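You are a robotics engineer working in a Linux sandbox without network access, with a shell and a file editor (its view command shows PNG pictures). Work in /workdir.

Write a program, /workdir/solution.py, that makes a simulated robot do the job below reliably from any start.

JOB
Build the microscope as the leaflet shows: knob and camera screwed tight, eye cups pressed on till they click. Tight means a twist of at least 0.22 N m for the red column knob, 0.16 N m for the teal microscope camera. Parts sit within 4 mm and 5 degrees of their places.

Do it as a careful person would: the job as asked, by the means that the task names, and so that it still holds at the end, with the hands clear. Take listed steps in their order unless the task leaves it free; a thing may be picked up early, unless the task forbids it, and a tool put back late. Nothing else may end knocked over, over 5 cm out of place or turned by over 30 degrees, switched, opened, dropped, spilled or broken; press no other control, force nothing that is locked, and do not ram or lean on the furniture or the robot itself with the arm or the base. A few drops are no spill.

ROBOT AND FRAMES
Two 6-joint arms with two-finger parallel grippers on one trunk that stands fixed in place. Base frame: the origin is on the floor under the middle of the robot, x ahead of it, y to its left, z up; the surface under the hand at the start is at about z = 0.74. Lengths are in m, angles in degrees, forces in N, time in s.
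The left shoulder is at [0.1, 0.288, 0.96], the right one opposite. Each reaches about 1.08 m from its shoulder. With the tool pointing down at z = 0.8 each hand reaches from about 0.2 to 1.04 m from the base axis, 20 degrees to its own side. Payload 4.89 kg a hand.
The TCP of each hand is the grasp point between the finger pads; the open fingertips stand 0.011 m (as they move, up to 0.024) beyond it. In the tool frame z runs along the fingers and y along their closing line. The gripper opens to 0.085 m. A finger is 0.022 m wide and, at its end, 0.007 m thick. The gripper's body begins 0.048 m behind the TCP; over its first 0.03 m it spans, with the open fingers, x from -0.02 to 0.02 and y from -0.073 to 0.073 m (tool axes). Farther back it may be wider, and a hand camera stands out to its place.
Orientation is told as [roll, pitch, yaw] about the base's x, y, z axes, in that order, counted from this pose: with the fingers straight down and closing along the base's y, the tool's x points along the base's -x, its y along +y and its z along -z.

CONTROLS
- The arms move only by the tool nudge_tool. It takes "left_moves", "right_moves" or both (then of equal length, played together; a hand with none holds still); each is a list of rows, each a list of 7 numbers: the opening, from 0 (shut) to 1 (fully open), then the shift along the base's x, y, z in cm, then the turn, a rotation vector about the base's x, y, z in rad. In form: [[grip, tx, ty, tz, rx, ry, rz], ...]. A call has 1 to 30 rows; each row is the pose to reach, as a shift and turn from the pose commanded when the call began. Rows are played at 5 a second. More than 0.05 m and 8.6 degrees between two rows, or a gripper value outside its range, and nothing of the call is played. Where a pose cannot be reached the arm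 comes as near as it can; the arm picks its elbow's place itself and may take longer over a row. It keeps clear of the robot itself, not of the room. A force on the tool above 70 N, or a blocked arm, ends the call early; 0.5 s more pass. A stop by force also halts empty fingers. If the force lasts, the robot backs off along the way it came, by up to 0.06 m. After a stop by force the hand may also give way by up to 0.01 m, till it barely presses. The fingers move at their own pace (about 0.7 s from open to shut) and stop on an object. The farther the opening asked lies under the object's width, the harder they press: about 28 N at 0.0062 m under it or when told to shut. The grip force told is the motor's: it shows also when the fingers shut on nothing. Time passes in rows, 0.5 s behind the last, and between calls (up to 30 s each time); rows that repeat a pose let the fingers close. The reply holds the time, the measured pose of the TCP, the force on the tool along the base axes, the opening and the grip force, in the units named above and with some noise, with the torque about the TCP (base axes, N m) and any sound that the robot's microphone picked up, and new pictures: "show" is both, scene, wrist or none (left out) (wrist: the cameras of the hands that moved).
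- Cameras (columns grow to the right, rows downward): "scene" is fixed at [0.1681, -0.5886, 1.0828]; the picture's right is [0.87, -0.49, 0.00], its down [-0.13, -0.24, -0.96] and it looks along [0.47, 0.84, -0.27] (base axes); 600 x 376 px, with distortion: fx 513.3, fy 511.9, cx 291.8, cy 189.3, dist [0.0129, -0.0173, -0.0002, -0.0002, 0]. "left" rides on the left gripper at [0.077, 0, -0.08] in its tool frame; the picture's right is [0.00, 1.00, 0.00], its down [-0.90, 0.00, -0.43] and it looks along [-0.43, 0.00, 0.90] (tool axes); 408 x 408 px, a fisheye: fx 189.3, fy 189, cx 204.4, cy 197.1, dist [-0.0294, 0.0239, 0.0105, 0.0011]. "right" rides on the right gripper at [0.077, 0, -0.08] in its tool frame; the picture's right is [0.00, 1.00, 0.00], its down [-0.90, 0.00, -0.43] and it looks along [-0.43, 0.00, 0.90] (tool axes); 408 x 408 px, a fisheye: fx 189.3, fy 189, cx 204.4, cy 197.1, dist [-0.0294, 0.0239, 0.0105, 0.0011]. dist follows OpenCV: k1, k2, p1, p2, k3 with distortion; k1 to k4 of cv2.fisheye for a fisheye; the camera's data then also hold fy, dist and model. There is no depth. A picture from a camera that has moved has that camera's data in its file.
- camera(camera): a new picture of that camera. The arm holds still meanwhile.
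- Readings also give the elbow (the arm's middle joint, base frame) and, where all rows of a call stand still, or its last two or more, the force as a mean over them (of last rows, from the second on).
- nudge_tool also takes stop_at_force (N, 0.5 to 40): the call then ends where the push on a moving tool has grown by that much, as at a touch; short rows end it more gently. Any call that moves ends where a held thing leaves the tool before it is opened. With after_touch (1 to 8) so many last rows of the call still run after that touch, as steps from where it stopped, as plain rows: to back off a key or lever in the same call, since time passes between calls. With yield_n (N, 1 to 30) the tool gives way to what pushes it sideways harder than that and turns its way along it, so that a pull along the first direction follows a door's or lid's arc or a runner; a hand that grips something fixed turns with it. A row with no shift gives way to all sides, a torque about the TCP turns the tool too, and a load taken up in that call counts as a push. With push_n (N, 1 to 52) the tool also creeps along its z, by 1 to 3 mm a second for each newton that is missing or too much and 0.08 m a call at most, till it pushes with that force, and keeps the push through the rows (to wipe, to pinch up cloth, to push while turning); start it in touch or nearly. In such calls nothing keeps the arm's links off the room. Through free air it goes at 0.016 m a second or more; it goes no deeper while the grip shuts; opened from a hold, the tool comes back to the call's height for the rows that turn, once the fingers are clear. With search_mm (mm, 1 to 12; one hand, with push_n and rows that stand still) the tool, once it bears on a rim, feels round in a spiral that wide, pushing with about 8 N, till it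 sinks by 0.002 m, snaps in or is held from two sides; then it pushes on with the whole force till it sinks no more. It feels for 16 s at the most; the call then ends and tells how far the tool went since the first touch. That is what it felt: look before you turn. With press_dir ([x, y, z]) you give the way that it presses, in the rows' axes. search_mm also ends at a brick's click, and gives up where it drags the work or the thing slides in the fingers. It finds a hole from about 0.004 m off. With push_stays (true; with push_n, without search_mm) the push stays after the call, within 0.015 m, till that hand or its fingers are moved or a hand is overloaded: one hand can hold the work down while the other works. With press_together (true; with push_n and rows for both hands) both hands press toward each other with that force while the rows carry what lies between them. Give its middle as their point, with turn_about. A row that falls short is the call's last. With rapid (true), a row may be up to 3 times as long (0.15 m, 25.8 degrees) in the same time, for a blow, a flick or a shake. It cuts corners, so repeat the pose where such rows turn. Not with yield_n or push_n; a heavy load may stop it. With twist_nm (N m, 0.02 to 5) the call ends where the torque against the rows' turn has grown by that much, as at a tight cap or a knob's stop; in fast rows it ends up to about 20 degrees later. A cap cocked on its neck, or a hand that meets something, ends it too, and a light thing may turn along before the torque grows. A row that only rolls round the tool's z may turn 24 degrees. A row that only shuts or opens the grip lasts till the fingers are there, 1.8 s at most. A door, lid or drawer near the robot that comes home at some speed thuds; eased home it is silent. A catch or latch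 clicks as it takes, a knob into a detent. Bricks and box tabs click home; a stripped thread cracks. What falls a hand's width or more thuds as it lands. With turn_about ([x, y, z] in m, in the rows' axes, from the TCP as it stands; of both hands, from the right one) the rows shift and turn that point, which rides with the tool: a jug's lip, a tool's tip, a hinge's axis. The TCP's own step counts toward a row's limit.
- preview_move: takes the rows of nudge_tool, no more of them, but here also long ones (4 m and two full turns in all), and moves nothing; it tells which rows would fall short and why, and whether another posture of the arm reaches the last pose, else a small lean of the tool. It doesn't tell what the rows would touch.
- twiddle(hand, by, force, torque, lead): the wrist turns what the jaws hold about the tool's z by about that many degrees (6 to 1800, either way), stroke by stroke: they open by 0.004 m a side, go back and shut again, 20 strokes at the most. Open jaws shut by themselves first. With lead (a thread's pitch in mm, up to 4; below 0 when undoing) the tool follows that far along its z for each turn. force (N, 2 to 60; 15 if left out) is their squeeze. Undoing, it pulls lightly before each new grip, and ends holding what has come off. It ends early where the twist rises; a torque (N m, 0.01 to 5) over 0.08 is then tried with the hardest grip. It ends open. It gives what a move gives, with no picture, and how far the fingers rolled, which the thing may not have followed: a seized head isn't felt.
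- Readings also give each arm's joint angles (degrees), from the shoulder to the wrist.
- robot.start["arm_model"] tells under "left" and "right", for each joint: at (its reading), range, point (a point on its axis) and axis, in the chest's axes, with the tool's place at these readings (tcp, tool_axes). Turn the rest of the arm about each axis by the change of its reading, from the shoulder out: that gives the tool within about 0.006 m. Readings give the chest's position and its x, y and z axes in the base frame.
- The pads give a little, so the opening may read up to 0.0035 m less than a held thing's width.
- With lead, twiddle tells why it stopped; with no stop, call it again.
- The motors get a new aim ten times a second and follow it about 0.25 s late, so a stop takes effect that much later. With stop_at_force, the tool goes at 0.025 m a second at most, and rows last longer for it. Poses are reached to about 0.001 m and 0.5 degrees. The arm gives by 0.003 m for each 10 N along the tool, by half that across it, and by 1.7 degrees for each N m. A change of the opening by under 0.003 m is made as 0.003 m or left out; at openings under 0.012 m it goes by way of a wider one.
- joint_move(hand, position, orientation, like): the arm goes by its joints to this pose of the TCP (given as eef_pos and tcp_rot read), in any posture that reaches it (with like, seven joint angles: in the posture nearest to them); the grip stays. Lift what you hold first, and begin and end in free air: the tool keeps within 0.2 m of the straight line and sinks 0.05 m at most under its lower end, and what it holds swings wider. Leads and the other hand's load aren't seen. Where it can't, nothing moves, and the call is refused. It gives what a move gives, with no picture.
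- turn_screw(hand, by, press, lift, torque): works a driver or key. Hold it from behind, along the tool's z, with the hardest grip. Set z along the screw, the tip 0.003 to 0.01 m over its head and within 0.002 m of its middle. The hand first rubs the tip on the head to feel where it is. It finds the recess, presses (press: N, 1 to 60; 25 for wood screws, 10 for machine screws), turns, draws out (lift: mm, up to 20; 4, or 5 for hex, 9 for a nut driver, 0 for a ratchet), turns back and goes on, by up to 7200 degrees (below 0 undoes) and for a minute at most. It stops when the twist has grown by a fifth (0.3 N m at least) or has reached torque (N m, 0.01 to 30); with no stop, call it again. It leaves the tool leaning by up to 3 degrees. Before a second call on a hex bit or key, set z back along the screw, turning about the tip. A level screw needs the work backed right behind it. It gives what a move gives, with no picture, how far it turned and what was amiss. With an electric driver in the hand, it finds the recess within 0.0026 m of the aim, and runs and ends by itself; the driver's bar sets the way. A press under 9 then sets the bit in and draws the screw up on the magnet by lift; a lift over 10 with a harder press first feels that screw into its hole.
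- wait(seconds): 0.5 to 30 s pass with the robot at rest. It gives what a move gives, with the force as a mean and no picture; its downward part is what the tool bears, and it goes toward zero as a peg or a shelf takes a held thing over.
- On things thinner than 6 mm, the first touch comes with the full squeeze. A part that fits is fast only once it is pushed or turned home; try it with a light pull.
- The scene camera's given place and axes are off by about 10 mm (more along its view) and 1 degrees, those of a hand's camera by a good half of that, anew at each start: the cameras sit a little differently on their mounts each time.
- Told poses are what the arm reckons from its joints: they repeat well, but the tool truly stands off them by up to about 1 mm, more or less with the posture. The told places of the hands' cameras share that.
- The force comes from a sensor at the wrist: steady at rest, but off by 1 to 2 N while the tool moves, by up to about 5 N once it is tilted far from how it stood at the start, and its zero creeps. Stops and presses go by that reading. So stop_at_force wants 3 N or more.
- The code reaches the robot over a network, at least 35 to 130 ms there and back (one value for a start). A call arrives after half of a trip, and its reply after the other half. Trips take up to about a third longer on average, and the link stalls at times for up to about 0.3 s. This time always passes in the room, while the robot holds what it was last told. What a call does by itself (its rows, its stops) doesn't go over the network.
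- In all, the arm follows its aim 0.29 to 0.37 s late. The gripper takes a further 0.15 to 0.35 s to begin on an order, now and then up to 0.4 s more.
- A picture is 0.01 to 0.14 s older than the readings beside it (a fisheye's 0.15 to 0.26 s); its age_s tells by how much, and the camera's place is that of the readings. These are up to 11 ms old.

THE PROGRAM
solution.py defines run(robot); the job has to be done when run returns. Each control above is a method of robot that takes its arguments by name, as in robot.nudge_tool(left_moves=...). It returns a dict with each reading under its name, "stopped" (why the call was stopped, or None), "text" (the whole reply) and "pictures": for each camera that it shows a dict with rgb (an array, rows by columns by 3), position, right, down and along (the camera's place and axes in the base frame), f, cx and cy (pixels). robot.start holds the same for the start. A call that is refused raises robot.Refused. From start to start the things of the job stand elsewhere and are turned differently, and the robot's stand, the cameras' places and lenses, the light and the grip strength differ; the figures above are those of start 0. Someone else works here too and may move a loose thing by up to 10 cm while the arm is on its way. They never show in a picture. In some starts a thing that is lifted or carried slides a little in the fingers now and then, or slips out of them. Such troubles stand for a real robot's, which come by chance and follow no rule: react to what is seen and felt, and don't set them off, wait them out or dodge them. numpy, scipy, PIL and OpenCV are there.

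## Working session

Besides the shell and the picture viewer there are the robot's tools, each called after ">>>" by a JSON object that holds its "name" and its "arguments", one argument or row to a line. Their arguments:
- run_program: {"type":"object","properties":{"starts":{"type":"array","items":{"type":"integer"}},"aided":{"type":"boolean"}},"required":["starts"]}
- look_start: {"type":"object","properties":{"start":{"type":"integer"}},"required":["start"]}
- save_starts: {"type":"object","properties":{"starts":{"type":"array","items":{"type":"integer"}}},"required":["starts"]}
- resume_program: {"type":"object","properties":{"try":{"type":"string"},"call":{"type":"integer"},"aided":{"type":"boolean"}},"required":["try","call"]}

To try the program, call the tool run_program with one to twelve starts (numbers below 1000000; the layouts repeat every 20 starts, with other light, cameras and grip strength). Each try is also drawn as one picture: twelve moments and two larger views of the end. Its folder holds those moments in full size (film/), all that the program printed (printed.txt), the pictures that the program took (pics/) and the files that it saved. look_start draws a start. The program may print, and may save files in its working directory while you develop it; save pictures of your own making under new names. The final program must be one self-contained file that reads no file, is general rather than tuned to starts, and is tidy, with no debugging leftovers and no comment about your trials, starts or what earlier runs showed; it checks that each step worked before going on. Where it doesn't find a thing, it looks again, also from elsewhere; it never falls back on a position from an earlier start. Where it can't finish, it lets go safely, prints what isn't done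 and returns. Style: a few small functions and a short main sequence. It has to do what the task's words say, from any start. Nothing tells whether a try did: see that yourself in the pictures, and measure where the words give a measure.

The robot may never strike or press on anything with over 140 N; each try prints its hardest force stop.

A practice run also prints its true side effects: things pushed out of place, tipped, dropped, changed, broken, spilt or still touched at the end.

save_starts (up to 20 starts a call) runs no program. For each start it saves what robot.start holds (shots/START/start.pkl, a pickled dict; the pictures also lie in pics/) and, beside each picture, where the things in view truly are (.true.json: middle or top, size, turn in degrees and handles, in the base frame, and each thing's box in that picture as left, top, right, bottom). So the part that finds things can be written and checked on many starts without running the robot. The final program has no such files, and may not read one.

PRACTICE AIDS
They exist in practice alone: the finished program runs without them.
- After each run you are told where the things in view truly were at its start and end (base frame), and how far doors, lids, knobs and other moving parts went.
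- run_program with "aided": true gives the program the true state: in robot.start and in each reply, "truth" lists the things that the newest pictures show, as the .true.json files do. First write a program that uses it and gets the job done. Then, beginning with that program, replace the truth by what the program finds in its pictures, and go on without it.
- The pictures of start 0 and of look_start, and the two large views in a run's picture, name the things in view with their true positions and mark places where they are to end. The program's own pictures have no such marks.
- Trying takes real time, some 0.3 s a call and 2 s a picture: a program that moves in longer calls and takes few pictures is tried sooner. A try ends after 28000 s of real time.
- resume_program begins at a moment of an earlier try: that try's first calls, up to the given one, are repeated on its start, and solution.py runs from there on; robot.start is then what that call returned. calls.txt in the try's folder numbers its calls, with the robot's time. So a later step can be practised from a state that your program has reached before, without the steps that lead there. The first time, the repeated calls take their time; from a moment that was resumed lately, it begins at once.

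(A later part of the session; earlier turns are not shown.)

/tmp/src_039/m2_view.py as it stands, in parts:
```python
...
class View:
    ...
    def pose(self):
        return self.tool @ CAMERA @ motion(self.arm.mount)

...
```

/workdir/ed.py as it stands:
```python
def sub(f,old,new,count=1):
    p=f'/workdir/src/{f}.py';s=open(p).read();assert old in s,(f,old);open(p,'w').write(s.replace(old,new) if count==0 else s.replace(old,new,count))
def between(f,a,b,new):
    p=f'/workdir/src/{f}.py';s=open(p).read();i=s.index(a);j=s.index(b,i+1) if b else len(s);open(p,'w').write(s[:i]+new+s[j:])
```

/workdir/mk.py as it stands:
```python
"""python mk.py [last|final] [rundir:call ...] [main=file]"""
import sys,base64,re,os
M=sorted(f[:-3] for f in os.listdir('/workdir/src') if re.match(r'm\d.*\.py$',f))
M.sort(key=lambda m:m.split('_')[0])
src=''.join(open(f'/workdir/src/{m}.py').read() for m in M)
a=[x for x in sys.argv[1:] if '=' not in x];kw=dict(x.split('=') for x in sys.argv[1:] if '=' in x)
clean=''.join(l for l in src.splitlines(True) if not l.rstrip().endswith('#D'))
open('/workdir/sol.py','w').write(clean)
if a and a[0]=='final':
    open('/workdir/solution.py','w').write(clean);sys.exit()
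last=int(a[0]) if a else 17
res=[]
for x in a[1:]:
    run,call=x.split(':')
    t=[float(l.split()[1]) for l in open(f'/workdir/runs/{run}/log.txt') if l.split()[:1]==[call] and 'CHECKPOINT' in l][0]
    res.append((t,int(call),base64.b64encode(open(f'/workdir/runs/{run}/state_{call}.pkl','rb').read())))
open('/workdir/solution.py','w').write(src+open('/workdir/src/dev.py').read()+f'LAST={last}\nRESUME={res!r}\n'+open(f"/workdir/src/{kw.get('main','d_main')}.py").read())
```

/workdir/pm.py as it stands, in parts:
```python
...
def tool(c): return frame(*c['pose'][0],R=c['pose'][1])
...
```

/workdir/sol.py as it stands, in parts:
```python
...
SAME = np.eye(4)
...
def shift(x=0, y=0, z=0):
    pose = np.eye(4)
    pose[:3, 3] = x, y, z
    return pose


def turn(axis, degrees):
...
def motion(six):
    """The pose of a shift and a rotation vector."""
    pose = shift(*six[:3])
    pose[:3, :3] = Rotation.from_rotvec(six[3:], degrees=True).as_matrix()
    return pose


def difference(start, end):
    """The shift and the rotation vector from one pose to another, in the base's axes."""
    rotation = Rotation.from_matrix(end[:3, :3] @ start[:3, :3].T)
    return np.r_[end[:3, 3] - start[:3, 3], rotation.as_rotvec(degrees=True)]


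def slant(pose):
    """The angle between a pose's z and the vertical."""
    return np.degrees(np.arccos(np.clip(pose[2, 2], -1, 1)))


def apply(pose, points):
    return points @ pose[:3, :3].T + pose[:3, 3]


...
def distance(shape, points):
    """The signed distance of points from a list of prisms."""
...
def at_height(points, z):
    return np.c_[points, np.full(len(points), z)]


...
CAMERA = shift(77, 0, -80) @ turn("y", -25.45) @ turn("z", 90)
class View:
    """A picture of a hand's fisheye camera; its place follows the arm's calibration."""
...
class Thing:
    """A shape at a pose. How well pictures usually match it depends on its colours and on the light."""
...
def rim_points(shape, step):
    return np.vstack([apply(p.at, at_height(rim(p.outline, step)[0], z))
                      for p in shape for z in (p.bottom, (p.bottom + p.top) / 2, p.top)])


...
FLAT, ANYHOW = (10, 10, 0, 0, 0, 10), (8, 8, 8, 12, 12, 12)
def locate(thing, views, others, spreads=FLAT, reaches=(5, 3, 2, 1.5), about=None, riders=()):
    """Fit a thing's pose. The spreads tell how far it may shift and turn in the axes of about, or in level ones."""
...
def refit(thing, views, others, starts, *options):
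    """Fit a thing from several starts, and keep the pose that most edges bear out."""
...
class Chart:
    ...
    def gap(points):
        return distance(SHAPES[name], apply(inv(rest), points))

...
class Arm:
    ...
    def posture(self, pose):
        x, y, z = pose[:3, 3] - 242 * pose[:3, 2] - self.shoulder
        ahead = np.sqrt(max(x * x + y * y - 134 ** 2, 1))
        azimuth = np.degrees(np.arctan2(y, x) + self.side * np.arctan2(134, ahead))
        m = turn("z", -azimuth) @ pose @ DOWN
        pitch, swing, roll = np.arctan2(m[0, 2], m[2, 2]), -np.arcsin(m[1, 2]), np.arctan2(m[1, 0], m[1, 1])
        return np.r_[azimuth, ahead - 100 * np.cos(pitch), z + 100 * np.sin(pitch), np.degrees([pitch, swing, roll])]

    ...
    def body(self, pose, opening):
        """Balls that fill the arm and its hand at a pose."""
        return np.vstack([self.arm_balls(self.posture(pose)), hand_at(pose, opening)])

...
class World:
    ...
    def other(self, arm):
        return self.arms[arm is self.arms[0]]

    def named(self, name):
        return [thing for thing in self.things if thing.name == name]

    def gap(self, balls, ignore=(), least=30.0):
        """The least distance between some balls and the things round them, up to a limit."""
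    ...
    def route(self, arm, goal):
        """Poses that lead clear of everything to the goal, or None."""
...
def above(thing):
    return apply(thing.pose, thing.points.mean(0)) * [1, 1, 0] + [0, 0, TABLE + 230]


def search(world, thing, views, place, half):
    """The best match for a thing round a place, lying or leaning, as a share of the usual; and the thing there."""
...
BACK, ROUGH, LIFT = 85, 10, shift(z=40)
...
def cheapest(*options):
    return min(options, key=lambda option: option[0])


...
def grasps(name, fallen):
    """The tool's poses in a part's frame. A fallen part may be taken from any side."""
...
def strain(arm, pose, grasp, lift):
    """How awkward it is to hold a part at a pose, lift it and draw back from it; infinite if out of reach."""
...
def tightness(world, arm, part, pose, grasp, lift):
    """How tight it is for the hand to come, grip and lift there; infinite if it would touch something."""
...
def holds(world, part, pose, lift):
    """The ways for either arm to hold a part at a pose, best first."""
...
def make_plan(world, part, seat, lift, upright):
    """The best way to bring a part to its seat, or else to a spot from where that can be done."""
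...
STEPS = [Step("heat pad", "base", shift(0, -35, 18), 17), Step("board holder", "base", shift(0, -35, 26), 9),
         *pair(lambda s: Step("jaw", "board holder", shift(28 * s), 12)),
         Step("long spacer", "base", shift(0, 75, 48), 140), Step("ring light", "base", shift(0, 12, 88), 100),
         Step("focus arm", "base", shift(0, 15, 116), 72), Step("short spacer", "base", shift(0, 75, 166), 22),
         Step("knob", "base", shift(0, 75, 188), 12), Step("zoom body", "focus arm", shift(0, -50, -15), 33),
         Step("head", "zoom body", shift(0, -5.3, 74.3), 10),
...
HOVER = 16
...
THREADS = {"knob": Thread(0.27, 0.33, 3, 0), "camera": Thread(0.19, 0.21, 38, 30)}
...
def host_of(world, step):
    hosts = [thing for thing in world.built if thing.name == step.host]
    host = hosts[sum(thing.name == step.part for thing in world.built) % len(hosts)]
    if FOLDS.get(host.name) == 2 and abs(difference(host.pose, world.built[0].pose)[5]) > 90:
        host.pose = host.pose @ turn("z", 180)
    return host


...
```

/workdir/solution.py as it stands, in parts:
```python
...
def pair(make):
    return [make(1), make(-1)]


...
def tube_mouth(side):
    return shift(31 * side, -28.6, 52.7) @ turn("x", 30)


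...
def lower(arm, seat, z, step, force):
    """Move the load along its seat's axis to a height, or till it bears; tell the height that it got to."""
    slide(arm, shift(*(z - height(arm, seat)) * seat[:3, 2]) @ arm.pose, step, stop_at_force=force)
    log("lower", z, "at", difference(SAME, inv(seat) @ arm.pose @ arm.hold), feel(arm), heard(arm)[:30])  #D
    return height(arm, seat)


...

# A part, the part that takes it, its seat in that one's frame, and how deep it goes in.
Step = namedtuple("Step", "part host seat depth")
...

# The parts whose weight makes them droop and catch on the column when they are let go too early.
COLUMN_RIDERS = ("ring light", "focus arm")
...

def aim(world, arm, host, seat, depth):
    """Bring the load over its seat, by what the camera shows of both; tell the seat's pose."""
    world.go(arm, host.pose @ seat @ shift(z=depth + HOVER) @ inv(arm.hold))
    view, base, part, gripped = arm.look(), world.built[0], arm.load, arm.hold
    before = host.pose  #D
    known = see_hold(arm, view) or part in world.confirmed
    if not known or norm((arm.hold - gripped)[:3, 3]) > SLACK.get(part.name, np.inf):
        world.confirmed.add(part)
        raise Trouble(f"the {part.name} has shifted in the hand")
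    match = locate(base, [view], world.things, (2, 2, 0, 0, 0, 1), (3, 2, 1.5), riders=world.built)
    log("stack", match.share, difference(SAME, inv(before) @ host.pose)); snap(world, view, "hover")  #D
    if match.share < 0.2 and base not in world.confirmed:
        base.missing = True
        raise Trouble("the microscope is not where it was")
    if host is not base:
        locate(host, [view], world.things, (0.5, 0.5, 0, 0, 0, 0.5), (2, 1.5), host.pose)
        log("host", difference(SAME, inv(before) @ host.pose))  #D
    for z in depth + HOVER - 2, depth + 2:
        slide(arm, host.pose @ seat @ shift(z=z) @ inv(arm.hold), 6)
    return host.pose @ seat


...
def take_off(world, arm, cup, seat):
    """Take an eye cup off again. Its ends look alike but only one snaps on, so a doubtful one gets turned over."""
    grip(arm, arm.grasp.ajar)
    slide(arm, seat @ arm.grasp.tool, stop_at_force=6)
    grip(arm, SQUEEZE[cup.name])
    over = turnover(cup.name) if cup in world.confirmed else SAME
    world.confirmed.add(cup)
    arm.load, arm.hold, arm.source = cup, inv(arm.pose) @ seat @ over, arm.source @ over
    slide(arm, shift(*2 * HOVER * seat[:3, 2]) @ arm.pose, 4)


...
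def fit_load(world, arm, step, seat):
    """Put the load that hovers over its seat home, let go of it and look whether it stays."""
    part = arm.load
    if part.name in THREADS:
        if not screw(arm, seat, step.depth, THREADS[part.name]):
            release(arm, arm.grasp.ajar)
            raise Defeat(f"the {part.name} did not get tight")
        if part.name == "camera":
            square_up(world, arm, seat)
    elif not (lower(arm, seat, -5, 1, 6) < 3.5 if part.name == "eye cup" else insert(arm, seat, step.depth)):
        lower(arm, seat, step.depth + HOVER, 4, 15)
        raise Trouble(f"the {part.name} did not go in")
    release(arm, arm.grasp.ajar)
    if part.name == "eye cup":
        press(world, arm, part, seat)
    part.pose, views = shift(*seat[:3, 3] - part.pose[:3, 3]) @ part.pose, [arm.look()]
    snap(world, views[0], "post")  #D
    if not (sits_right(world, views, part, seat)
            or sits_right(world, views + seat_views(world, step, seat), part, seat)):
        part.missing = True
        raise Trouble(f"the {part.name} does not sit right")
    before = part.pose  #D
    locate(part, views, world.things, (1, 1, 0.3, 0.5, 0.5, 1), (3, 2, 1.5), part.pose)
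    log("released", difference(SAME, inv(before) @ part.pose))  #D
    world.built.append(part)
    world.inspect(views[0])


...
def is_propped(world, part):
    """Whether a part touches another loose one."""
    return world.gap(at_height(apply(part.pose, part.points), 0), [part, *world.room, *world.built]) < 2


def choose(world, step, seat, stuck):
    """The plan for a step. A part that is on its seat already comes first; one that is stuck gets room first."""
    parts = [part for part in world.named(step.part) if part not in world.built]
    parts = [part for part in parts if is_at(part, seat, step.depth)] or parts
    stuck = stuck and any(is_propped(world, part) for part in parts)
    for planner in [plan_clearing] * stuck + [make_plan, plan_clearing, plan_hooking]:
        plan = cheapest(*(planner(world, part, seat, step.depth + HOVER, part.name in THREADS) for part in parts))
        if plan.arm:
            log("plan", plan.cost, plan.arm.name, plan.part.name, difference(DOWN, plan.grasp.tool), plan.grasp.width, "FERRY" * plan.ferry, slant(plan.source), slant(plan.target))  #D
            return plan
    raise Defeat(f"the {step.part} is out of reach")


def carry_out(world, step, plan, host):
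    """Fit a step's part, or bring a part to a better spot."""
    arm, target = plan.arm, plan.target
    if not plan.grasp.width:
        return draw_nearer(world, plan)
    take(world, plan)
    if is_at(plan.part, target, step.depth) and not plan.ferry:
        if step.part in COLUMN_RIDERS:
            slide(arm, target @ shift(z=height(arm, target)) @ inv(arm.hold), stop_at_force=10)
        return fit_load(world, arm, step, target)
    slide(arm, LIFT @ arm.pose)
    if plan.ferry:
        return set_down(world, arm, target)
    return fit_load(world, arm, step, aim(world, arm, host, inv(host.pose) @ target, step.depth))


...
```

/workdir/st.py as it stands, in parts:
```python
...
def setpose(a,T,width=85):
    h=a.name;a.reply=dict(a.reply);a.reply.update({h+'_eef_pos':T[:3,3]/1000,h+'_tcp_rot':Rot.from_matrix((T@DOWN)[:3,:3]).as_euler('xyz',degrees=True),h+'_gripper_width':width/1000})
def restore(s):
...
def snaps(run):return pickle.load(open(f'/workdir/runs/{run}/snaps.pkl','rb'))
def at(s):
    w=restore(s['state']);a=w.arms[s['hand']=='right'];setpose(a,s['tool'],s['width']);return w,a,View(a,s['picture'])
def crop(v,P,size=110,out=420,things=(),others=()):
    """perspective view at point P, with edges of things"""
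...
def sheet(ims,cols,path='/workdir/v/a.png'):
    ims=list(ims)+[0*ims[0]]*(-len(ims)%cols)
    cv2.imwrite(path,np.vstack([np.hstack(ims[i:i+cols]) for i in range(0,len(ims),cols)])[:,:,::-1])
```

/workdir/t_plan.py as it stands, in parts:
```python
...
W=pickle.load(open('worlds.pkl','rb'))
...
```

View /workdir/v/a.png

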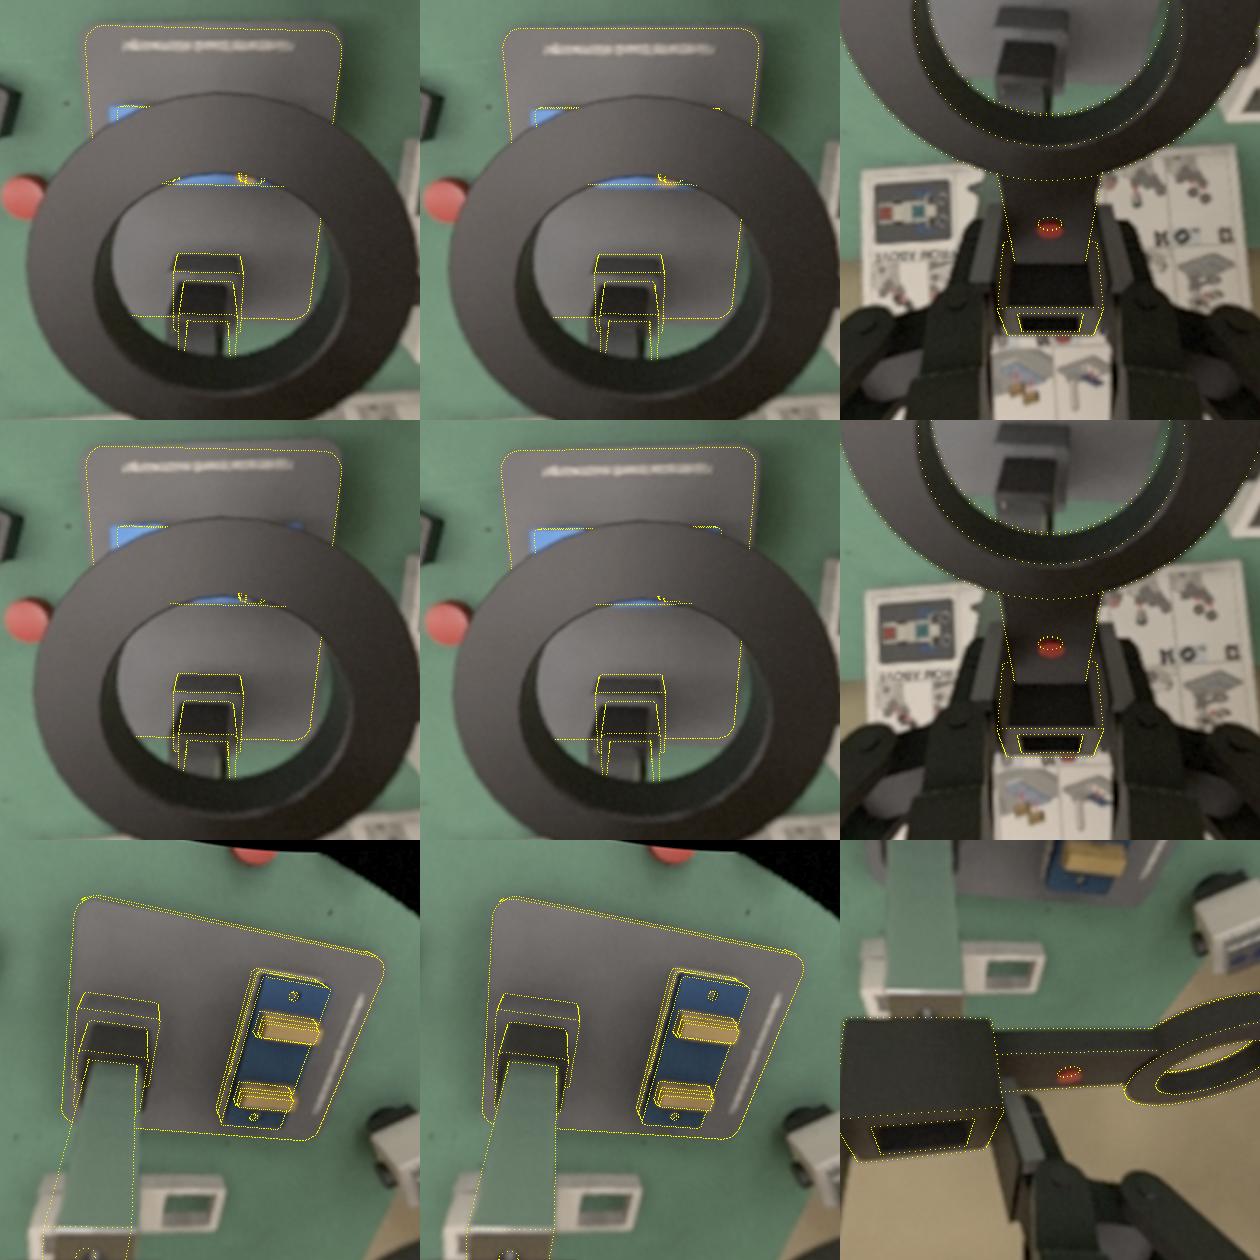

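```bash
cd /workdir && cat src/m2_view.py | sed -n 1,75p; cat > t_617.py <<'E'
from st import *
import sys
sn=snaps('040_start617')
for s in sn:
    if s['tag'] in('hover','post'):
        w,a,v=at(s);b=w.built[0]
        true=shift(729.3,251.3,740)@turn('z',-93.2)
        mv=true@inv(b.pose)
        for t in w.built:t.pose=mv@t.pose
        p0=b.pose.copy()
        m0=locate(b,[v],w.things,(.01,0,0,0,0,0),(1.5,),riders=w.built)
        m=locate(b,[v],w.things,(8,8,0,0,0,2),(6,4,3,2,1.5),riders=w.built)
        d=difference(p0,b.pose)
        m2=locate(b,[v],w.things,(8,8,8,2,2,2),(4,3,2,1.5),riders=w.built)
        print(s['n'],s['tag'],round(m0.share,2),round(m.share,2),d[[0,1,5]],round(m2.share,2),difference(p0,b.pose),a.posture(a.pose),s['picture'].get('age_s'))
E
OMP_NUM_THREADS=1 python t_617.py; sed -n 120,126p runs/040_start617/calls.txt
```

```text
# ---------------------------------------------------------------- pictures

CAMERA = shift(77, 0, -80) @ turn("y", -25.45) @ turn("z", 90)


class View:
    """A picture of a hand's fisheye camera; its place follows the arm's calibration."""

    def __init__(self, arm, picture):
        self.arm, self.tool, self.width, self.lens, self.rgb = arm, arm.pose, arm.width, picture, picture["rgb"]
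        self.smooth = cv2.GaussianBlur(self.rgb.astype(np.float32), (0, 0), 0.6) + 1

    @property
    def pose(self):
        return self.tool @ CAMERA @ motion(self.arm.mount)

    def bend(self, angle):
        return angle * np.polyval([*self.lens["dist"][::-1], 1], angle * angle)

    def project(self, points):
        local = apply(inv(self.pose), points)
        radius = np.hypot(local[..., 0], local[..., 1]) + 1e-9
        flat = local[..., :2] * (self.bend(np.arctan2(radius, local[..., 2])) / radius)[..., None]
        return flat * [self.lens["f"], self.lens["fy"]] + [self.lens["cx"], self.lens["cy"]]

    def rays(self, pixels):
        """Directions of pixels, in the camera's axes."""
        flat = (pixels - [self.lens["cx"], self.lens["cy"]]) / [self.lens["f"], self.lens["fy"]]
        radius, angles = norm(flat, axis=-1, keepdims=True) + 1e-9, np.linspace(0, 1.6, 2000)
        angle = np.interp(radius, self.bend(angles), angles)
        return np.concatenate([flat / radius * np.sin(angle), np.cos(angle)], -1)

    def open_area(self):
        """The pixels that show neither the lens's rim nor the hand itself."""
        rays = self.rays(np.indices(self.rgb.shape[1::-1]).T).astype(np.float32)
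        hand = hand_balls(self.width)
        centres = apply(inv(self.pose) @ self.tool, hand[:, :3])
        area = (rays[..., 2] > 0.46) & (rays[..., 1] < 0.75)
        for centre, radius in zip(centres, hand[:, 3] + 1.5):
            if norm(centre) > radius + 35:
                area &= rays @ centre.astype(np.float32) < np.sqrt(centre @ centre - radius ** 2)
        return area


def sample(image, pixels, how=cv2.INTER_LINEAR):
    return cv2.remap(image, pixels.astype(np.float32), None, how)


def calibrate(arm, views):
    """Find how the camera sits on the hand, from the features that its pictures share."""
    sift, features, matches = cv2.SIFT_create(1500, contrastThreshold=0.02, enable_precise_upscale=True), [], []
    for view in views:
        grey = cv2.cvtColor(view.rgb, cv2.COLOR_RGB2GRAY)
        points, codes = sift.detectAndCompute(grey, cv2.erode(view.open_area.astype(np.uint8), np.ones((9, 9))))
        features.append((view, view.rays(np.array([point.pt for point in points])), codes))
    for (one, rays1, codes1), (two, rays2, codes2) in itertools.combinations(features, 2):
        best = [a for a, b in cv2.BFMatcher().knnMatch(codes1, codes2, k=2) if a.distance < 0.7 * b.distance]
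        matches.append((one, rays1[[m.queryIdx for m in best]], two, rays2[[m.trainIdx for m in best]]))

    def errors(mount):
        arm.mount, gaps = mount, [mount / [8, 8, 12, 0.6, 0.6, 0.6] / 3]
        for one, rays1, two, rays2 in matches:
            a, b, line = rays1 @ one.pose[:3, :3].T, rays2 @ two.pose[:3, :3].T, two.pose[:3, 3] - one.pose[:3, 3]
            scale = np.hypot(norm(np.cross(a, line), axis=1), norm(np.cross(b, line), axis=1))
            gaps.append(one.lens["f"] * (np.cross(a, b) @ line) / scale)
        return np.concatenate(gaps)

    for scale in (3, 1, 0.4):
        arm.mount = least_squares(errors, arm.mount, loss="cauchy", f_scale=scale).x
    return errors(arm.mount)
40 hover 0.34 0.52 [-0.81  0.32 -0.09] 0.5 [-1.16  0.38 -0.17  0.28  0.04  0.04] [ -2.98 543.37  96.42   0.3    0.2   89.59] 0.193
46 post 0.43 0.51 [-0.88 -0.32  0.21] 0.51 [-0.87 -0.3   0.15  0.12 -0.16  0.2 ] [ -3.03 541.95 148.    -0.     0.1   89.73] 0.186
54 hover 0.43 0.57 [-0.38  0.62 -0.38] 0.54 [-0.81  1.01 -0.16  0.46  0.27  0.38] [ -2.81 424.73  19.74 -29.9   -0.2   -0.52] 0.179
62 post 0.57 0.6 [-0.78 -0.37  0.17] 0.6 [-1.13 -0.26  0.37  0.01  0.09  0.12] [ -1.95 383.67  66.19 -29.74  -1.96  -2.91] 0.187
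70 hover 0.55 0.55 [ 0.1   0.42 -0.17] 0.55 [ 0.05  0.28 -0.43 -0.07  0.18 -0.17] [-12.79 571.95 107.51   2.93  19.09 -81.11] 0.185
76 post 0.5 0.52 [ 0.39  0.35 -0.04] 0.56 [-0.27  0.76 -1.07  0.25  1.14  0.15] [-15.15 584.55 161.6    4.01  18.89 -78.06] 0.173
94 hover 0.38 0.49 [ 0.1   1.08 -0.1 ] 0.49 [-0.27  0.12 -0.12 -0.59  0.42  0.03] [ -8.05 554.75 104.04   1.22  19.47  94.79] 0.196
100 post 0.51 0.56 [0.22 0.91 0.04] 0.56 [ 0.17  1.29 -0.64  0.21  0.11  0.16] [-10.49 564.11 157.64   2.36  19.36  97.94] 0.189
108 hover 0.58 0.57 [ 0.57  0.04 -0.04] 0.57 [ 0.85  0.42 -1.36  0.12 -0.1  -0.13] [ -2.83 508.92 150.31 -39.8   -0.22  -0.75] 0.188
116 post 0.49 0.57 [ 0.55  0.33 -0.27] 0.58 [ 0.75  0.28 -0.53 -0.01  0.06 -0.24] [ -2.65 453.75  55.51 -40.09  -0.84  -0.88] 0.195
124 hover 0.13 0.31 [ 1.98 -2.13 -0.59] 0.59 [-0.1  -0.22  6.06  4.83  0.3   0.11] [ -2.94 524.17 205.27 -20.29   1.09   0.79] 0.176
151 hover 0.19 0.32 [ 1.45 -1.85 -0.93] 0.54 [-0.07 -0.    5.29  3.73  0.18 -0.16] [ -2.85 528.   204.97 -20.     0.88  -0.05] 0.182
181 hover 0.46 0.47 [-0.36 -0.23 -0.37] 0.47 [-0.7  -0.18 -0.21  0.05  0.31 -0.28] [-12.82 683.78 237.24   4.4   29.81  98.8 ] 0.195
190 post 0.39 0.47 [-0.36 -1.12 -0.15] 0.47 [-0.4  -0.54 -0.32  0.54 -0.04 -0.18] [-16.24 692.53 192.16   5.71  30.58 104.44] 0.183
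120 302.6 s nudge_tool
121 304.1 s nudge_tool
122 305.6 s nudge_tool
123 308.9 s nudge_tool
124 309.0 s camera
125 310.6 s nudge_tool
126 312.1 s nudge_tool
```

```bash
cd /workdir && cat t_route.py; cat t_plan.py; cat ed.py; cat fake.py | head -60
```

```text
import st,pickle,time,sys
from sol import *
from t_plan import W,host_of
for n in map(int,sys.argv[1:]):
    w=st.restore(W[n]);out=[];t=time.time()
    for step in STEPS:
        k=step.part;T=host_of(w,step).pose@step.seat
        c=[p for p in w.named(k) if p not in w.built]
        if not c:
            p=Thing(k,T);w.things.append(p);w.built.append(p);continue
        for i in range(4):
            for planner in make_plan,plan_clearing,plan_hooking:
                pl=cheapest(*(planner(w,p,T,step.depth+HOVER,k in THREADS) for p in c))
                if pl.arm:break
            if not pl.arm:out.append(k+' ####');p=c[0];break
            p=pl.part;a=pl.arm
            if planner is not make_plan:out.append(k+' '+planner.__name__)
            if pl.grasp.width:
                a.opening=pl.grasp.ajar;st.setpose(a,a.berth,a.opening)
                if not w.route(a,pl.source@pl.grasp.tool@shift(z=-BACK)):out.append(k+' NOWAY-in')
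                st.setpose(a,LIFT@pl.source@pl.grasp.tool,pl.grasp.width);a.opening=0;a.load=p;a.hold=inv(pl.grasp.tool)
                goal=(LIFT@pl.target if pl.ferry else pl.target@shift(z=step.depth+HOVER))@pl.grasp.tool
                r=w.route(a,goal)
                if not r:out.append(k+' NOWAY')
                else:
                    P=np.array([apply(inv(w.bench)@x@a.hold,p.points.mean(0)) for x in r]);x0=apply(inv(w.bench)@pl.source,p.points.mean(0))[0]
                    if P[:,0].min()<min(x0-5,50):out.append(f'{k} x{x0:.0f}>{P[:,0].min():.0f}')
                    if P[:,2].max()>max(P[-1,2],100)+110:out.append(f'{k} z{P[:,2].max():.0f}/{P[-1,2]:.0f}')
                a.load=None;st.setpose(a,a.berth)
            if not pl.ferry:break
            p.pose=pl.target
        p.pose=T;w.built.append(p)
    print(n,' | '.join(out),round(time.time()-t),flush=True)
import st,pickle,time,sys
from sol import *
W=pickle.load(open('worlds.pkl','rb'))
def host_of(w,step):
    hosts=[t for t in w.built if t.name==step.host];return hosts[sum(t.name==step.part for t in w.built)%len(hosts)]
if __name__=='__main__':
  for n in map(int,sys.argv[1:]):
    w=st.restore(W[n]);out=[];t=time.time()
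    for step in STEPS:
        k=step.part;T=host_of(w,step).pose@step.seat
        c=[p for p in w.named(k) if p not in w.built]
        if not c:
            p=Thing(k,T);w.things.append(p);w.built.append(p);continue
        o=k[:5];show=0
        for i in range(3):
            pl=cheapest(*(make_plan(w,p,T,step.depth+HOVER,k in THREADS) for p in c));show|=pl.cost>(6 if 'long' in k else 2.9)
            o+=f' {"F"*pl.ferry}{pl.arm.name[0]}{pl.cost:.1f}/{pl.grasp.tilt}/{pl.grasp.width:.0f}' if pl.arm else ' ####'
            p=pl.part or c[0]
            if not pl.ferry:break
            p.pose=pl.target
        if show:out.append(o)
        p.pose=T;w.built.append(p)
    print(n,' | '.join(out),round(time.time()-t),flush=True)
def sub(f,old,new,count=1):
    p=f'/workdir/src/{f}.py';s=open(p).read();assert old in s,(f,old);open(p,'w').write(s.replace(old,new) if count==0 else s.replace(old,new,count))
def between(f,a,b,new):
    p=f'/workdir/src/{f}.py';s=open(p).read();i=s.index(a);j=s.index(b,i+1) if b else len(s);open(p,'w').write(s[:i]+new+s[j:])
import pickle,numpy as np,sys
from scipy.spatial.transform import Rotation as Rot
class Fake:
    class Refused(Exception):pass
    def __init__(s,n): s.start=pickle.load(open(f'/workdir/shots/{n}/start.pkl','rb'));s.st=dict(s.start);s.st['stopped']=None;s.t=0
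    def nudge_tool(s,**k):
        for h in('left','right'):
            rows=k.get(h+'_moves')
            if rows is None:continue
            rows=np.array(rows);assert len(rows)<=30
            d=np.diff(np.vstack([np.zeros(6),rows[:,1:]]),axis=0);assert np.linalg.norm(d[:,:3],axis=1).max()<5
            R=Rot.from_rotvec(np.vstack([np.zeros(3),rows[:,4:]]));assert np.degrees((R[1:]*R[:-1].inv()).magnitude()).max()<(24 if np.abs(rows[:,1:4]).max()==0 else 8.6)
            s.st[h+'_eef_pos']=np.array(s.st[h+'_eef_pos'])+rows[-1,1:4]/100
            s.st[h+'_tcp_rot']=(R[-1]*Rot.from_euler('xyz',s.st[h+'_tcp_rot'],degrees=True)).as_euler('xyz',degrees=True);s.t+=len(rows)/5+.5
        return dict(s.st)
    def camera(s,camera): return s.start
```

```bash
cd /workdir && cat > t_fine.py <<'E'
import st,pickle,time,sys
import sol
from sol import *
from t_plan import W,host_of
def fine(w,a,r):
    P=[a.pose]+r;F=[]
    for p,q in zip(P,P[1:]):
        g,o=difference(p,q),p[:3,3]
        F+=[shift(*o)@motion(g*k/6)@shift(*-o)@p for k in range(1,7)]
    hand=min(w.gap(a.body(p,max(a.width,a.opening)),[a.load]) for p in F)
    load=min(w.gap(at_height(apply(p@a.hold,rim_points(a.load.shape,3)),0),[a.load]) for p in F) if a.load else 30
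    return hand,load
for n in map(int,sys.argv[1:]):
    w=st.restore(W[n]);out=[];t=time.time()
    for step in STEPS:
        k=step.part;T=host_of(w,step).pose@step.seat;H=step.depth+getattr(step,'hover',HOVER)
        c=[p for p in w.named(k) if p not in w.built]
        if not c:
            p=Thing(k,T);w.things.append(p);w.built.append(p);continue
        for i in range(4):
            for planner in make_plan,plan_clearing,plan_hooking:
                pl=cheapest(*(planner(w,p,T,H,k in THREADS) for p in c))
                if pl.arm:break
            if not pl.arm:out.append(k+' ####');p=c[0];break
            p=pl.part;a=pl.arm
            if pl.grasp.width:
                st.setpose(w.other(a),w.other(a).berth)
                a.opening=pl.grasp.ajar
                r=w.route(a,pl.source@pl.grasp.tool@shift(z=-BACK))
                if not r:out.append(k+' NOWAY-in')
                elif (g:=fine(w,a,r))[0]<5:out.append(f'{k} in {g[0]:.1f}')
                st.setpose(a,LIFT@pl.source@pl.grasp.tool,pl.grasp.width);a.opening=0;a.load=p;a.hold=inv(pl.grasp.tool)
                goal=(LIFT@pl.target if pl.ferry else pl.target@shift(z=H))@pl.grasp.tool
                r=w.route(a,goal)
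                if not r:out.append(k+' NOWAY')
                elif min(g:=fine(w,a,r))<5:out.append(f'{k}{"F"*pl.ferry} {g[0]:.1f}/{g[1]:.1f}')
                a.load=None;a.opening=pl.grasp.ajar;st.setpose(a,pl.target@pl.grasp.tool@shift(z=-BACK),a.opening)
            if not pl.ferry:break
            p.pose=pl.target
        p.pose=T;w.built.append(p)
    print(n,' | '.join(out),round(time.time()-t),flush=True)
E
export OMP_NUM_THREADS=1 OPENBLAS_NUM_THREADS=1
(timeout 280 python t_fine.py 0 1 2 3 4 5 6 7 8 9 > a1.txt 2>&1 &) ; timeout 280 python t_fine.py 17 10 11 12 13 14 15 16 18 19 > a2.txt 2>&1; sleep 5; cat a1.txt a2.txt
```

```text
0 ring light #### | short spacer 7.3/3.6 46
1 short spacer 8.9/3.9 29
2  50
3 ring light 12.2/3.8 | short spacer 8.9/3.9 30
4  30
5 ring light 25.2/3.8 40
6 long spacer 22.9/1.8 38
17 ring light 5.1/-1.3 40
10  30
11  35
12 short spacer 8.9/3.9 26
13 ring light 13.4/3.3 36
14 long spacer 24.4/2.7 | short spacer 8.9/3.9 39
15 short spacer 8.8/3.8 37
16 ring light 8.4/-0.6 | short spacer 8.9/3.9 35
```

```bash
cd /workdir && cat a1.txt a2.txt | tail -4 && grep -n "HOVER" src/*.py && python - <<'E'
from ed import *
between('m6_task','# A part, the part that takes it','# The parts whose weight','''# A part, the part that takes it, its seat in that one's frame, how deep it goes in, and how high it hovers before.
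# The parts that go on the column hover higher, to pass over the stud on its top.
Step = namedtuple("Step", "part host seat depth hover", defaults=[16])
STEPS = [Step("heat pad", "base", shift(0, -35, 18), 17), Step("board holder", "base", shift(0, -35, 26), 9),
         *pair(lambda s: Step("jaw", "board holder", shift(28 * s), 12)),
         Step("long spacer", "base", shift(0, 75, 48), 140, 29), Step("ring light", "base", shift(0, 12, 88), 100, 29),
         Step("focus arm", "base", shift(0, 15, 116), 72, 29), Step("short spacer", "base", shift(0, 75, 166), 22, 29),
         Step("knob", "base", shift(0, 75, 188), 12), Step("zoom body", "focus arm", shift(0, -50, -15), 33),
         Step("head", "zoom body", shift(0, -5.3, 74.3), 10),
         *pair(lambda s: Step("eyepiece", "head", tube_mouth(s) @ shift(z=-20), 20)),
         *[Step("eye cup", "eyepiece", shift(z=43), 6)] * 2,
         Step("adapter", "head", shift(0, 23.3, 31.5), 20), Step("camera", "adapter", shift(z=37.3), 6)]

''')
sub('m6_task','def aim(world, arm, host, seat, depth):','def aim(world, arm, step, host, seat):')
sub('m6_task','shift(z=depth + HOVER) @ inv(arm.hold))','shift(z=step.depth + step.hover) @ inv(arm.hold))')
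sub('m6_task','for z in depth + HOVER - 2, depth + 2:','for z in step.depth + step.hover - 2, step.depth + 2:')
sub('m6_task','shift(*2 * HOVER * seat[:3, 2])','shift(*32 * seat[:3, 2])')
sub('m6_task','lower(arm, seat, step.depth + HOVER, 4, 15)','lower(arm, seat, step.depth + step.hover, 4, 15)')
sub('m6_task','''    stuck = stuck and any(is_propped(world, part) for part in parts)
''','''    stuck, lift = stuck and any(is_propped(world, part) for part in parts), step.depth + step.hover
''')
sub('m6_task','seat, step.depth + HOVER, part.name in THREADS)','seat, lift, part.name in THREADS)')
sub('m6_task','aim(world, arm, host, inv(host.pose) @ target, step.depth))','aim(world, arm, step, host, inv(host.pose) @ target))')
E
grep -n "HOVER" src/*.py; python mk.py final; awk 'length($0)>120' solution.py; sed -i "s/getattr(step,'hover',HOVER)/step.hover/" t_fine.py
export OMP_NUM_THREADS=1 OPENBLAS_NUM_THREADS=1
(timeout 500 python t_fine.py 0 1 2 3 4 5 6 7 8 9 > a1.txt 2>&1 &) ; timeout 500 python t_fine.py 17 16 10 11 12 13 14 15 18 19 > a2.txt 2>&1; sleep 20; cat a1.txt a2.txt
```

```text
13 ring light 13.4/3.3 36
14 long spacer 24.4/2.7 | short spacer 8.9/3.9 39
15 short spacer 8.8/3.8 37
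16 ring light 8.4/-0.6 | short spacer 8.9/3.9 35
src/d_drop.py:41:                plan = make_plan(world, part, seats[name], step.depth + HOVER, name in THREADS)
src/d_drop.py:42:                plan = plan if plan.arm else plan_clearing(world, part, seats[name], step.depth + HOVER, name in THREADS)
src/d_exp.py:13:            plan = cheapest(*(make_plan(world, part, host.pose @ step.seat, step.depth + HOVER, False) for part in world.named(step.part)))
src/d_exp.py:21:            lower(arm, seat, step.depth + HOVER, 4, 15)
src/d_inject.py:8:            poses = world.route(arm, host.pose @ seat @ shift(z=depth + HOVER) @ inv(arm.hold)) or []
src/m6_task.py:141:HOVER = 16
src/m6_task.py:160:    world.go(arm, host.pose @ seat @ shift(z=depth + HOVER) @ inv(arm.hold))
src/m6_task.py:175:    for z in depth + HOVER - 2, depth + 2:
src/m6_task.py:255:    slide(arm, shift(*2 * HOVER * seat[:3, 2]) @ arm.pose, 4)
src/m6_task.py:318:        lower(arm, seat, step.depth + HOVER, 4, 15)
src/m6_task.py:360:        plan = cheapest(*(planner(world, part, seat, step.depth + HOVER, part.name in THREADS) for part in parts))
src/d_drop.py:41:                plan = make_plan(world, part, seats[name], step.depth + HOVER, name in THREADS)
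src/d_drop.py:42:                plan = plan if plan.arm else plan_clearing(world, part, seats[name], step.depth + HOVER, name in THREADS)
src/d_exp.py:13:            plan = cheapest(*(make_plan(world, part, host.pose @ step.seat, step.depth + HOVER, False) for part in world.named(step.part)))
src/d_exp.py:21:            lower(arm, seat, step.depth + HOVER, 4, 15)
src/d_inject.py:8:            poses = world.route(arm, host.pose @ seat @ shift(z=depth + HOVER) @ inv(arm.hold)) or []
0 ring light #### 49
1  31
2  55
3  30
4  32
5  37
6  32
7  35
8  49
9  33
17  43
16  33
10  31
11  35
12  26
13  38
14  39
15  31
18  32
19  64
```

```bash
cd /workdir && export OMP_NUM_THREADS=1 OPENBLAS_NUM_THREADS=1 && cat > t_0.py <<'E'
import st,pickle,time,sys
from sol import *
from t_plan import W,host_of
np.set_printoptions(precision=1,suppress=True)
w=st.restore(W[0])
print([(t.name,t.pose[:3,3].round(),round(difference(SAME,t.pose)[5])) for t in w.things if t.name in('ring light','base','focus arm','leaflet')], w.bench[:3,3],difference(SAME,w.bench)[5])
for step in STEPS[:5]:
    T=host_of(w,step).pose@step.seat;p=[p for p in w.named(step.part) if p not in w.built][0];p.pose=T;w.built.append(p)
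step=STEPS[5];p=w.named('ring light')[0];T=w.built[0].pose@step.seat
print(len(holds(w,p,p.pose,LIFT)),len(holds(w,p,T,shift(z=129))))
for s in st.snaps('031_start400'):
    v=st.restore(s['state']);print(s['n'],[(t.name,t.pose[:3,3].round(),round(difference(SAME,t.pose)[5])) for t in v.things if t.name in('ring light','base','focus arm','leaflet')],v.bench[:3,3],difference(SAME,v.bench)[5]);break
E
python t_0.py; cat > t_617b.py <<'E'
from st import *
import json,time,sol
from PIL import Image
s=[s for s in snaps('040_start617') if s['n']==118][0]
w=restore(s['state']);a=w.arms[0]
def view(k):
    j=json.load(open(f'runs/039_start617/pics/{k}_left.json'));j['rgb']=np.array(Image.open(f'runs/039_start617/pics/{k}_left.png').convert('RGB'))
    C=np.eye(4);C[:3,0],C[:3,1],C[:3,2],C[:3,3]=j['right'],j['down'],j['along'],1000*np.array(j['position'])
    U,_,V=np.linalg.svd(C[:3,:3]);C[:3,:3]=U@V
    setpose(a,C@inv(CAMERA),40);return View(a,j)
V={k:view(k) for k in (155,158,160,162,165,168,170,172,175,178,180,182,185)}
pickle.dump(1,open('/dev/null','wb'))
ring=w.named('ring light')[0]
if __name__=='__main__':
    for k,v in V.items():print(k,v.pose[:3,3])
    ring.pose=w.built[0].pose@STEPS[5].seat
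    views=[V[k] for k in (178,180,182,185)]
    t=time.time();m,f=search(w,ring,views,above(ring),130);print(m,f.pose[:3,3],difference(SAME,f.pose)[3:],ring.usual,time.time()-t)
    tr=Thing('ring light',SAME);starts=[shift(699+dx,253,785+dz)@turn('z',-84)@turn('x',r) for dz in(-4,0,4) for r in(-8,0,8) for dx in (-4,0,4)]
    m=refit(tr,views,set(w.things)-{ring},starts,ANYHOW,(6,4,2.5,1.5));print(m,tr.pose[:3,3],difference(shift(*tr.pose[:3,3])@turn('z',-84),tr.pose)[3:],slant(tr.pose))
    sheet([crop(v,tr.pose[:3,3],260,400,[tr],w.built) for v in views]+[crop(v,tr.pose[:3,3],260,400,[f],w.built) for v in views],4)
    ring.pose=tr.pose;pl=make_plan(w,ring,w.built[0].pose@STEPS[5].seat,129,False);print(pl.cost,pl.ferry,pl.grasp and pl.grasp[2:])
    pickle.dump(tr.pose,open('/tmp/ringpose.pkl','wb'))
E
python t_617b.py
```

```text
[('leaflet', array([982., 213., 740.]), -88), ('base', array([675., 244., 740.]), -90), ('focus arm', array([726., 410., 740.]), -73), ('ring light', array([716., 560., 740.]), -84)] [448. 692. 740.] 0.0
0 43
37 [('leaflet', array([982., 214., 740.]), -89), ('base', array([675., 242., 740.]), -90), ('focus arm', array([727., 408., 740.]), -73), ('ring light', array([717., 558., 740.]), -84)] [448. 692. 740.] 0.0
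155 [639.11 255.66 995.86]
158 [ 655.05  252.62 1096.74]
160 [ 738.17  162.43 1096.93]
162 [ 810.42  220.16 1111.03]
165 [ 745.42  334.66 1096.44]
168 [ 655.95  252.15 1097.04]
170 [ 737.97  163.41 1097.02]
172 [ 810.51  219.59 1110.34]
175 [ 745.34  335.33 1097.15]
178 [ 648.04  252.52 1028.64]
180 [ 729.98  163.24 1028.53]
182 [ 803.14  220.68 1043.02]
185 [ 737.74  334.93 1028.65]
0.1955994 [771.64 401.61 779.75] [139.02 101.16   9.05] 0.42352304 157.37401413917542
Match(share=np.float32(0.59956276), count=np.float32(808.2106)) [699.04 248.19 787.64] [-16.9   -4.8    0.08] 17.565426853167818
7.071408226234456 True (0, 40, 52)
```

View /workdir/v/a.png

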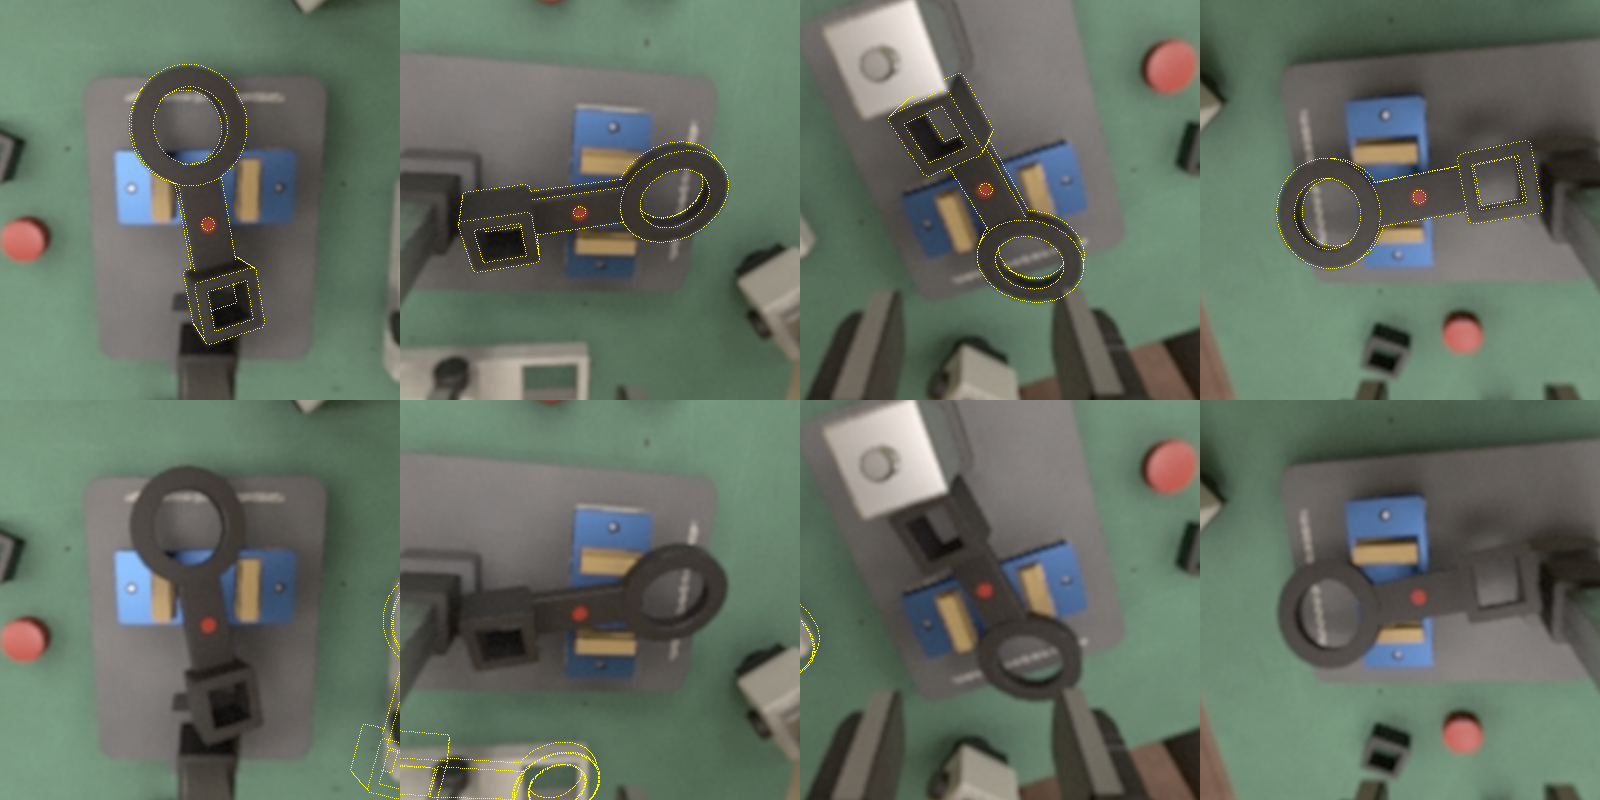

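```bash
cd /workdir && export OMP_NUM_THREADS=1 OPENBLAS_NUM_THREADS=1 && cat > t_0.py <<'E'
import st,pickle,time,sys
from sol import *
from t_plan import W,host_of
np.set_printoptions(precision=1,suppress=True,linewidth=200)
for name,s in (('W0',W[0]),('400',st.snaps('031_start400')[0]['state'])):
    w=st.restore(s)
    for step in STEPS[:5]:
        T=host_of(w,step).pose@step.seat;p=[p for p in w.named(step.part) if p not in w.built][0];p.pose=T;w.built.append(p)
    p=w.named('ring light')[0];print(name,w.bench[:3,3],w.bench[:2,0],[(t.name,t.pose[:2,3].round()) for t in w.things if norm(t.pose[:2,3]-p.pose[:2,3])<260])
    rows=[]
    for a in w.arms:
        for g in grasps('ring light',False):
            sn=strain(a,p.pose,g,LIFT)
            if sn==np.inf:continue
            tool=p.pose@g.tool
            balls=np.vstack([a.body(tool@shift(z=-z),g.ajar) for z in (0,15,35,60,BACK)]+[a.body(shift(z=40*k)@tool,g.width) for k in np.linspace(0,1,4)])
            gs=[((distance(t.shape,apply(inv(t.pose),balls[:,:3]))-balls[:,3]),t.name) for t in w.room+w.things if t is not p]
            gs=sorted((round(d.min(),1),n,balls[d.argmin(),3]) for d,n in gs)[:2]
            rows.append((gs[0][0],a.name,g.tool[:3,3].round(),g.tilt,g.width,round(sn,1),gs,tightness(w,a,p,p.pose,g,LIFT)))
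    for r in sorted(rows,key=lambda r:-r[0])[:8]:print(r)
E
python t_0.py
```

```text
W0 [448. 692. 740.] [1. 0.] [('focus arm', array([726., 410.])), ('ring light', array([716., 560.])), ('short spacer', array([780., 566.]))]
(np.float64(-1.2), 'left', array([-0., -4., 25.]), 50, 28.2, np.float64(1.2), [(np.float64(-1.2), 'walls', np.float64(20.0)), (np.float64(2.5), 'bench', np.float64(3.5))], inf)
(np.float64(-1.2), 'left', array([-0., -4., 25.]), -50, 28.2, np.float64(0.0), [(np.float64(-1.2), 'walls', np.float64(20.0)), (np.float64(2.5), 'bench', np.float64(3.5))], inf)
(np.float64(-1.3), 'left', array([11., 63., 36.]), 40, 40, np.float64(0.4), [(np.float64(-1.3), 'short spacer', np.float64(3.5)), (np.float64(12.6), 'bench', np.float64(3.5))], inf)
(np.float64(-1.5), 'left', array([ 8., 63., 37.]), 30, 40, np.float64(0.4), [(np.float64(-1.5), 'short spacer', np.float64(3.5)), (np.float64(12.5), 'bench', np.float64(3.5))], inf)
(np.float64(-1.5), 'left', array([ 8., 63., 37.]), -30, 40, np.float64(0.3), [(np.float64(-1.5), 'short spacer', np.float64(3.5)), (np.float64(9.0), 'focus arm', np.float64(20.0))], inf)
(np.float64(-1.7), 'left', array([13., 63., 34.]), 50, 40, np.float64(0.4), [(np.float64(-1.7), 'focus arm', np.float64(13.0)), (np.float64(-0.6), 'short spacer', np.float64(3.5))], inf)
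(np.float64(-1.9), 'left', array([-0., -1., 27.]), 40, 28.2, np.float64(1.2), [(np.float64(-1.9), 'walls', np.float64(20.0)), (np.float64(2.6), 'bench', np.float64(3.5))], inf)
(np.float64(-1.9), 'left', array([-0., -1., 27.]), -40, 28.2, np.float64(0.0), [(np.float64(-1.9), 'walls', np.float64(20.0)), (np.float64(2.6), 'bench', np.float64(3.5))], inf)
400 [448. 692. 740.] [1. 0.] [('focus arm', array([727., 408.])), ('ring light', array([717., 558.]))]
(np.float64(12.6), 'left', array([11., 63., 36.]), 40, 40, np.float64(0.4), [(np.float64(12.6), 'bench', np.float64(3.5)), (np.float64(18.0), 'focus arm', np.float64(13.0))], 0.0)
(np.float64(12.5), 'left', array([ 8., 63., 37.]), 30, 40, np.float64(0.4), [(np.float64(12.5), 'bench', np.float64(3.5)), (np.float64(37.2), 'focus arm', np.float64(13.0))], 0.0)
(np.float64(12.3), 'left', array([ 6., 63., 37.]), 20, 40, np.float64(0.4), [(np.float64(12.3), 'bench', np.float64(3.5)), (np.float64(44.9), 'walls', np.float64(20.0))], 0.0)
(np.float64(12.3), 'left', array([ 6., 63., 37.]), -20, 40, np.float64(0.3), [(np.float64(12.3), 'bench', np.float64(3.5)), (np.float64(29.6), 'focus arm', np.float64(20.0))], 0.0)
(np.float64(9.0), 'left', array([ 8., 63., 37.]), -30, 40, np.float64(0.3), [(np.float64(9.0), 'focus arm', np.float64(20.0)), (np.float64(12.5), 'bench', np.float64(3.5))], np.float64(0.048736770181828905))
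(np.float64(8.3), 'left', array([ 3., 63., 36.]), 10, 40, np.float64(0.5), [(np.float64(8.3), 'walls', np.float64(20.0)), (np.float64(12.0), 'bench', np.float64(3.5))], np.float64(0.1482606617729952))
(np.float64(8.3), 'left', array([ 3., 63., 36.]), -10, 40, np.float64(0.3), [(np.float64(8.3), 'walls', np.float64(20.0)), (np.float64(12.0), 'bench', np.float64(3.5))], np.float64(0.1482606617729952))
(np.float64(0.0), 'left', array([-0., -4., 25.]), 50, 28.2, np.float64(1.2), [(np.float64(0.0), 'walls', np.float64(20.0)), (np.float64(2.5), 'bench', np.float64(3.5))], inf)
```

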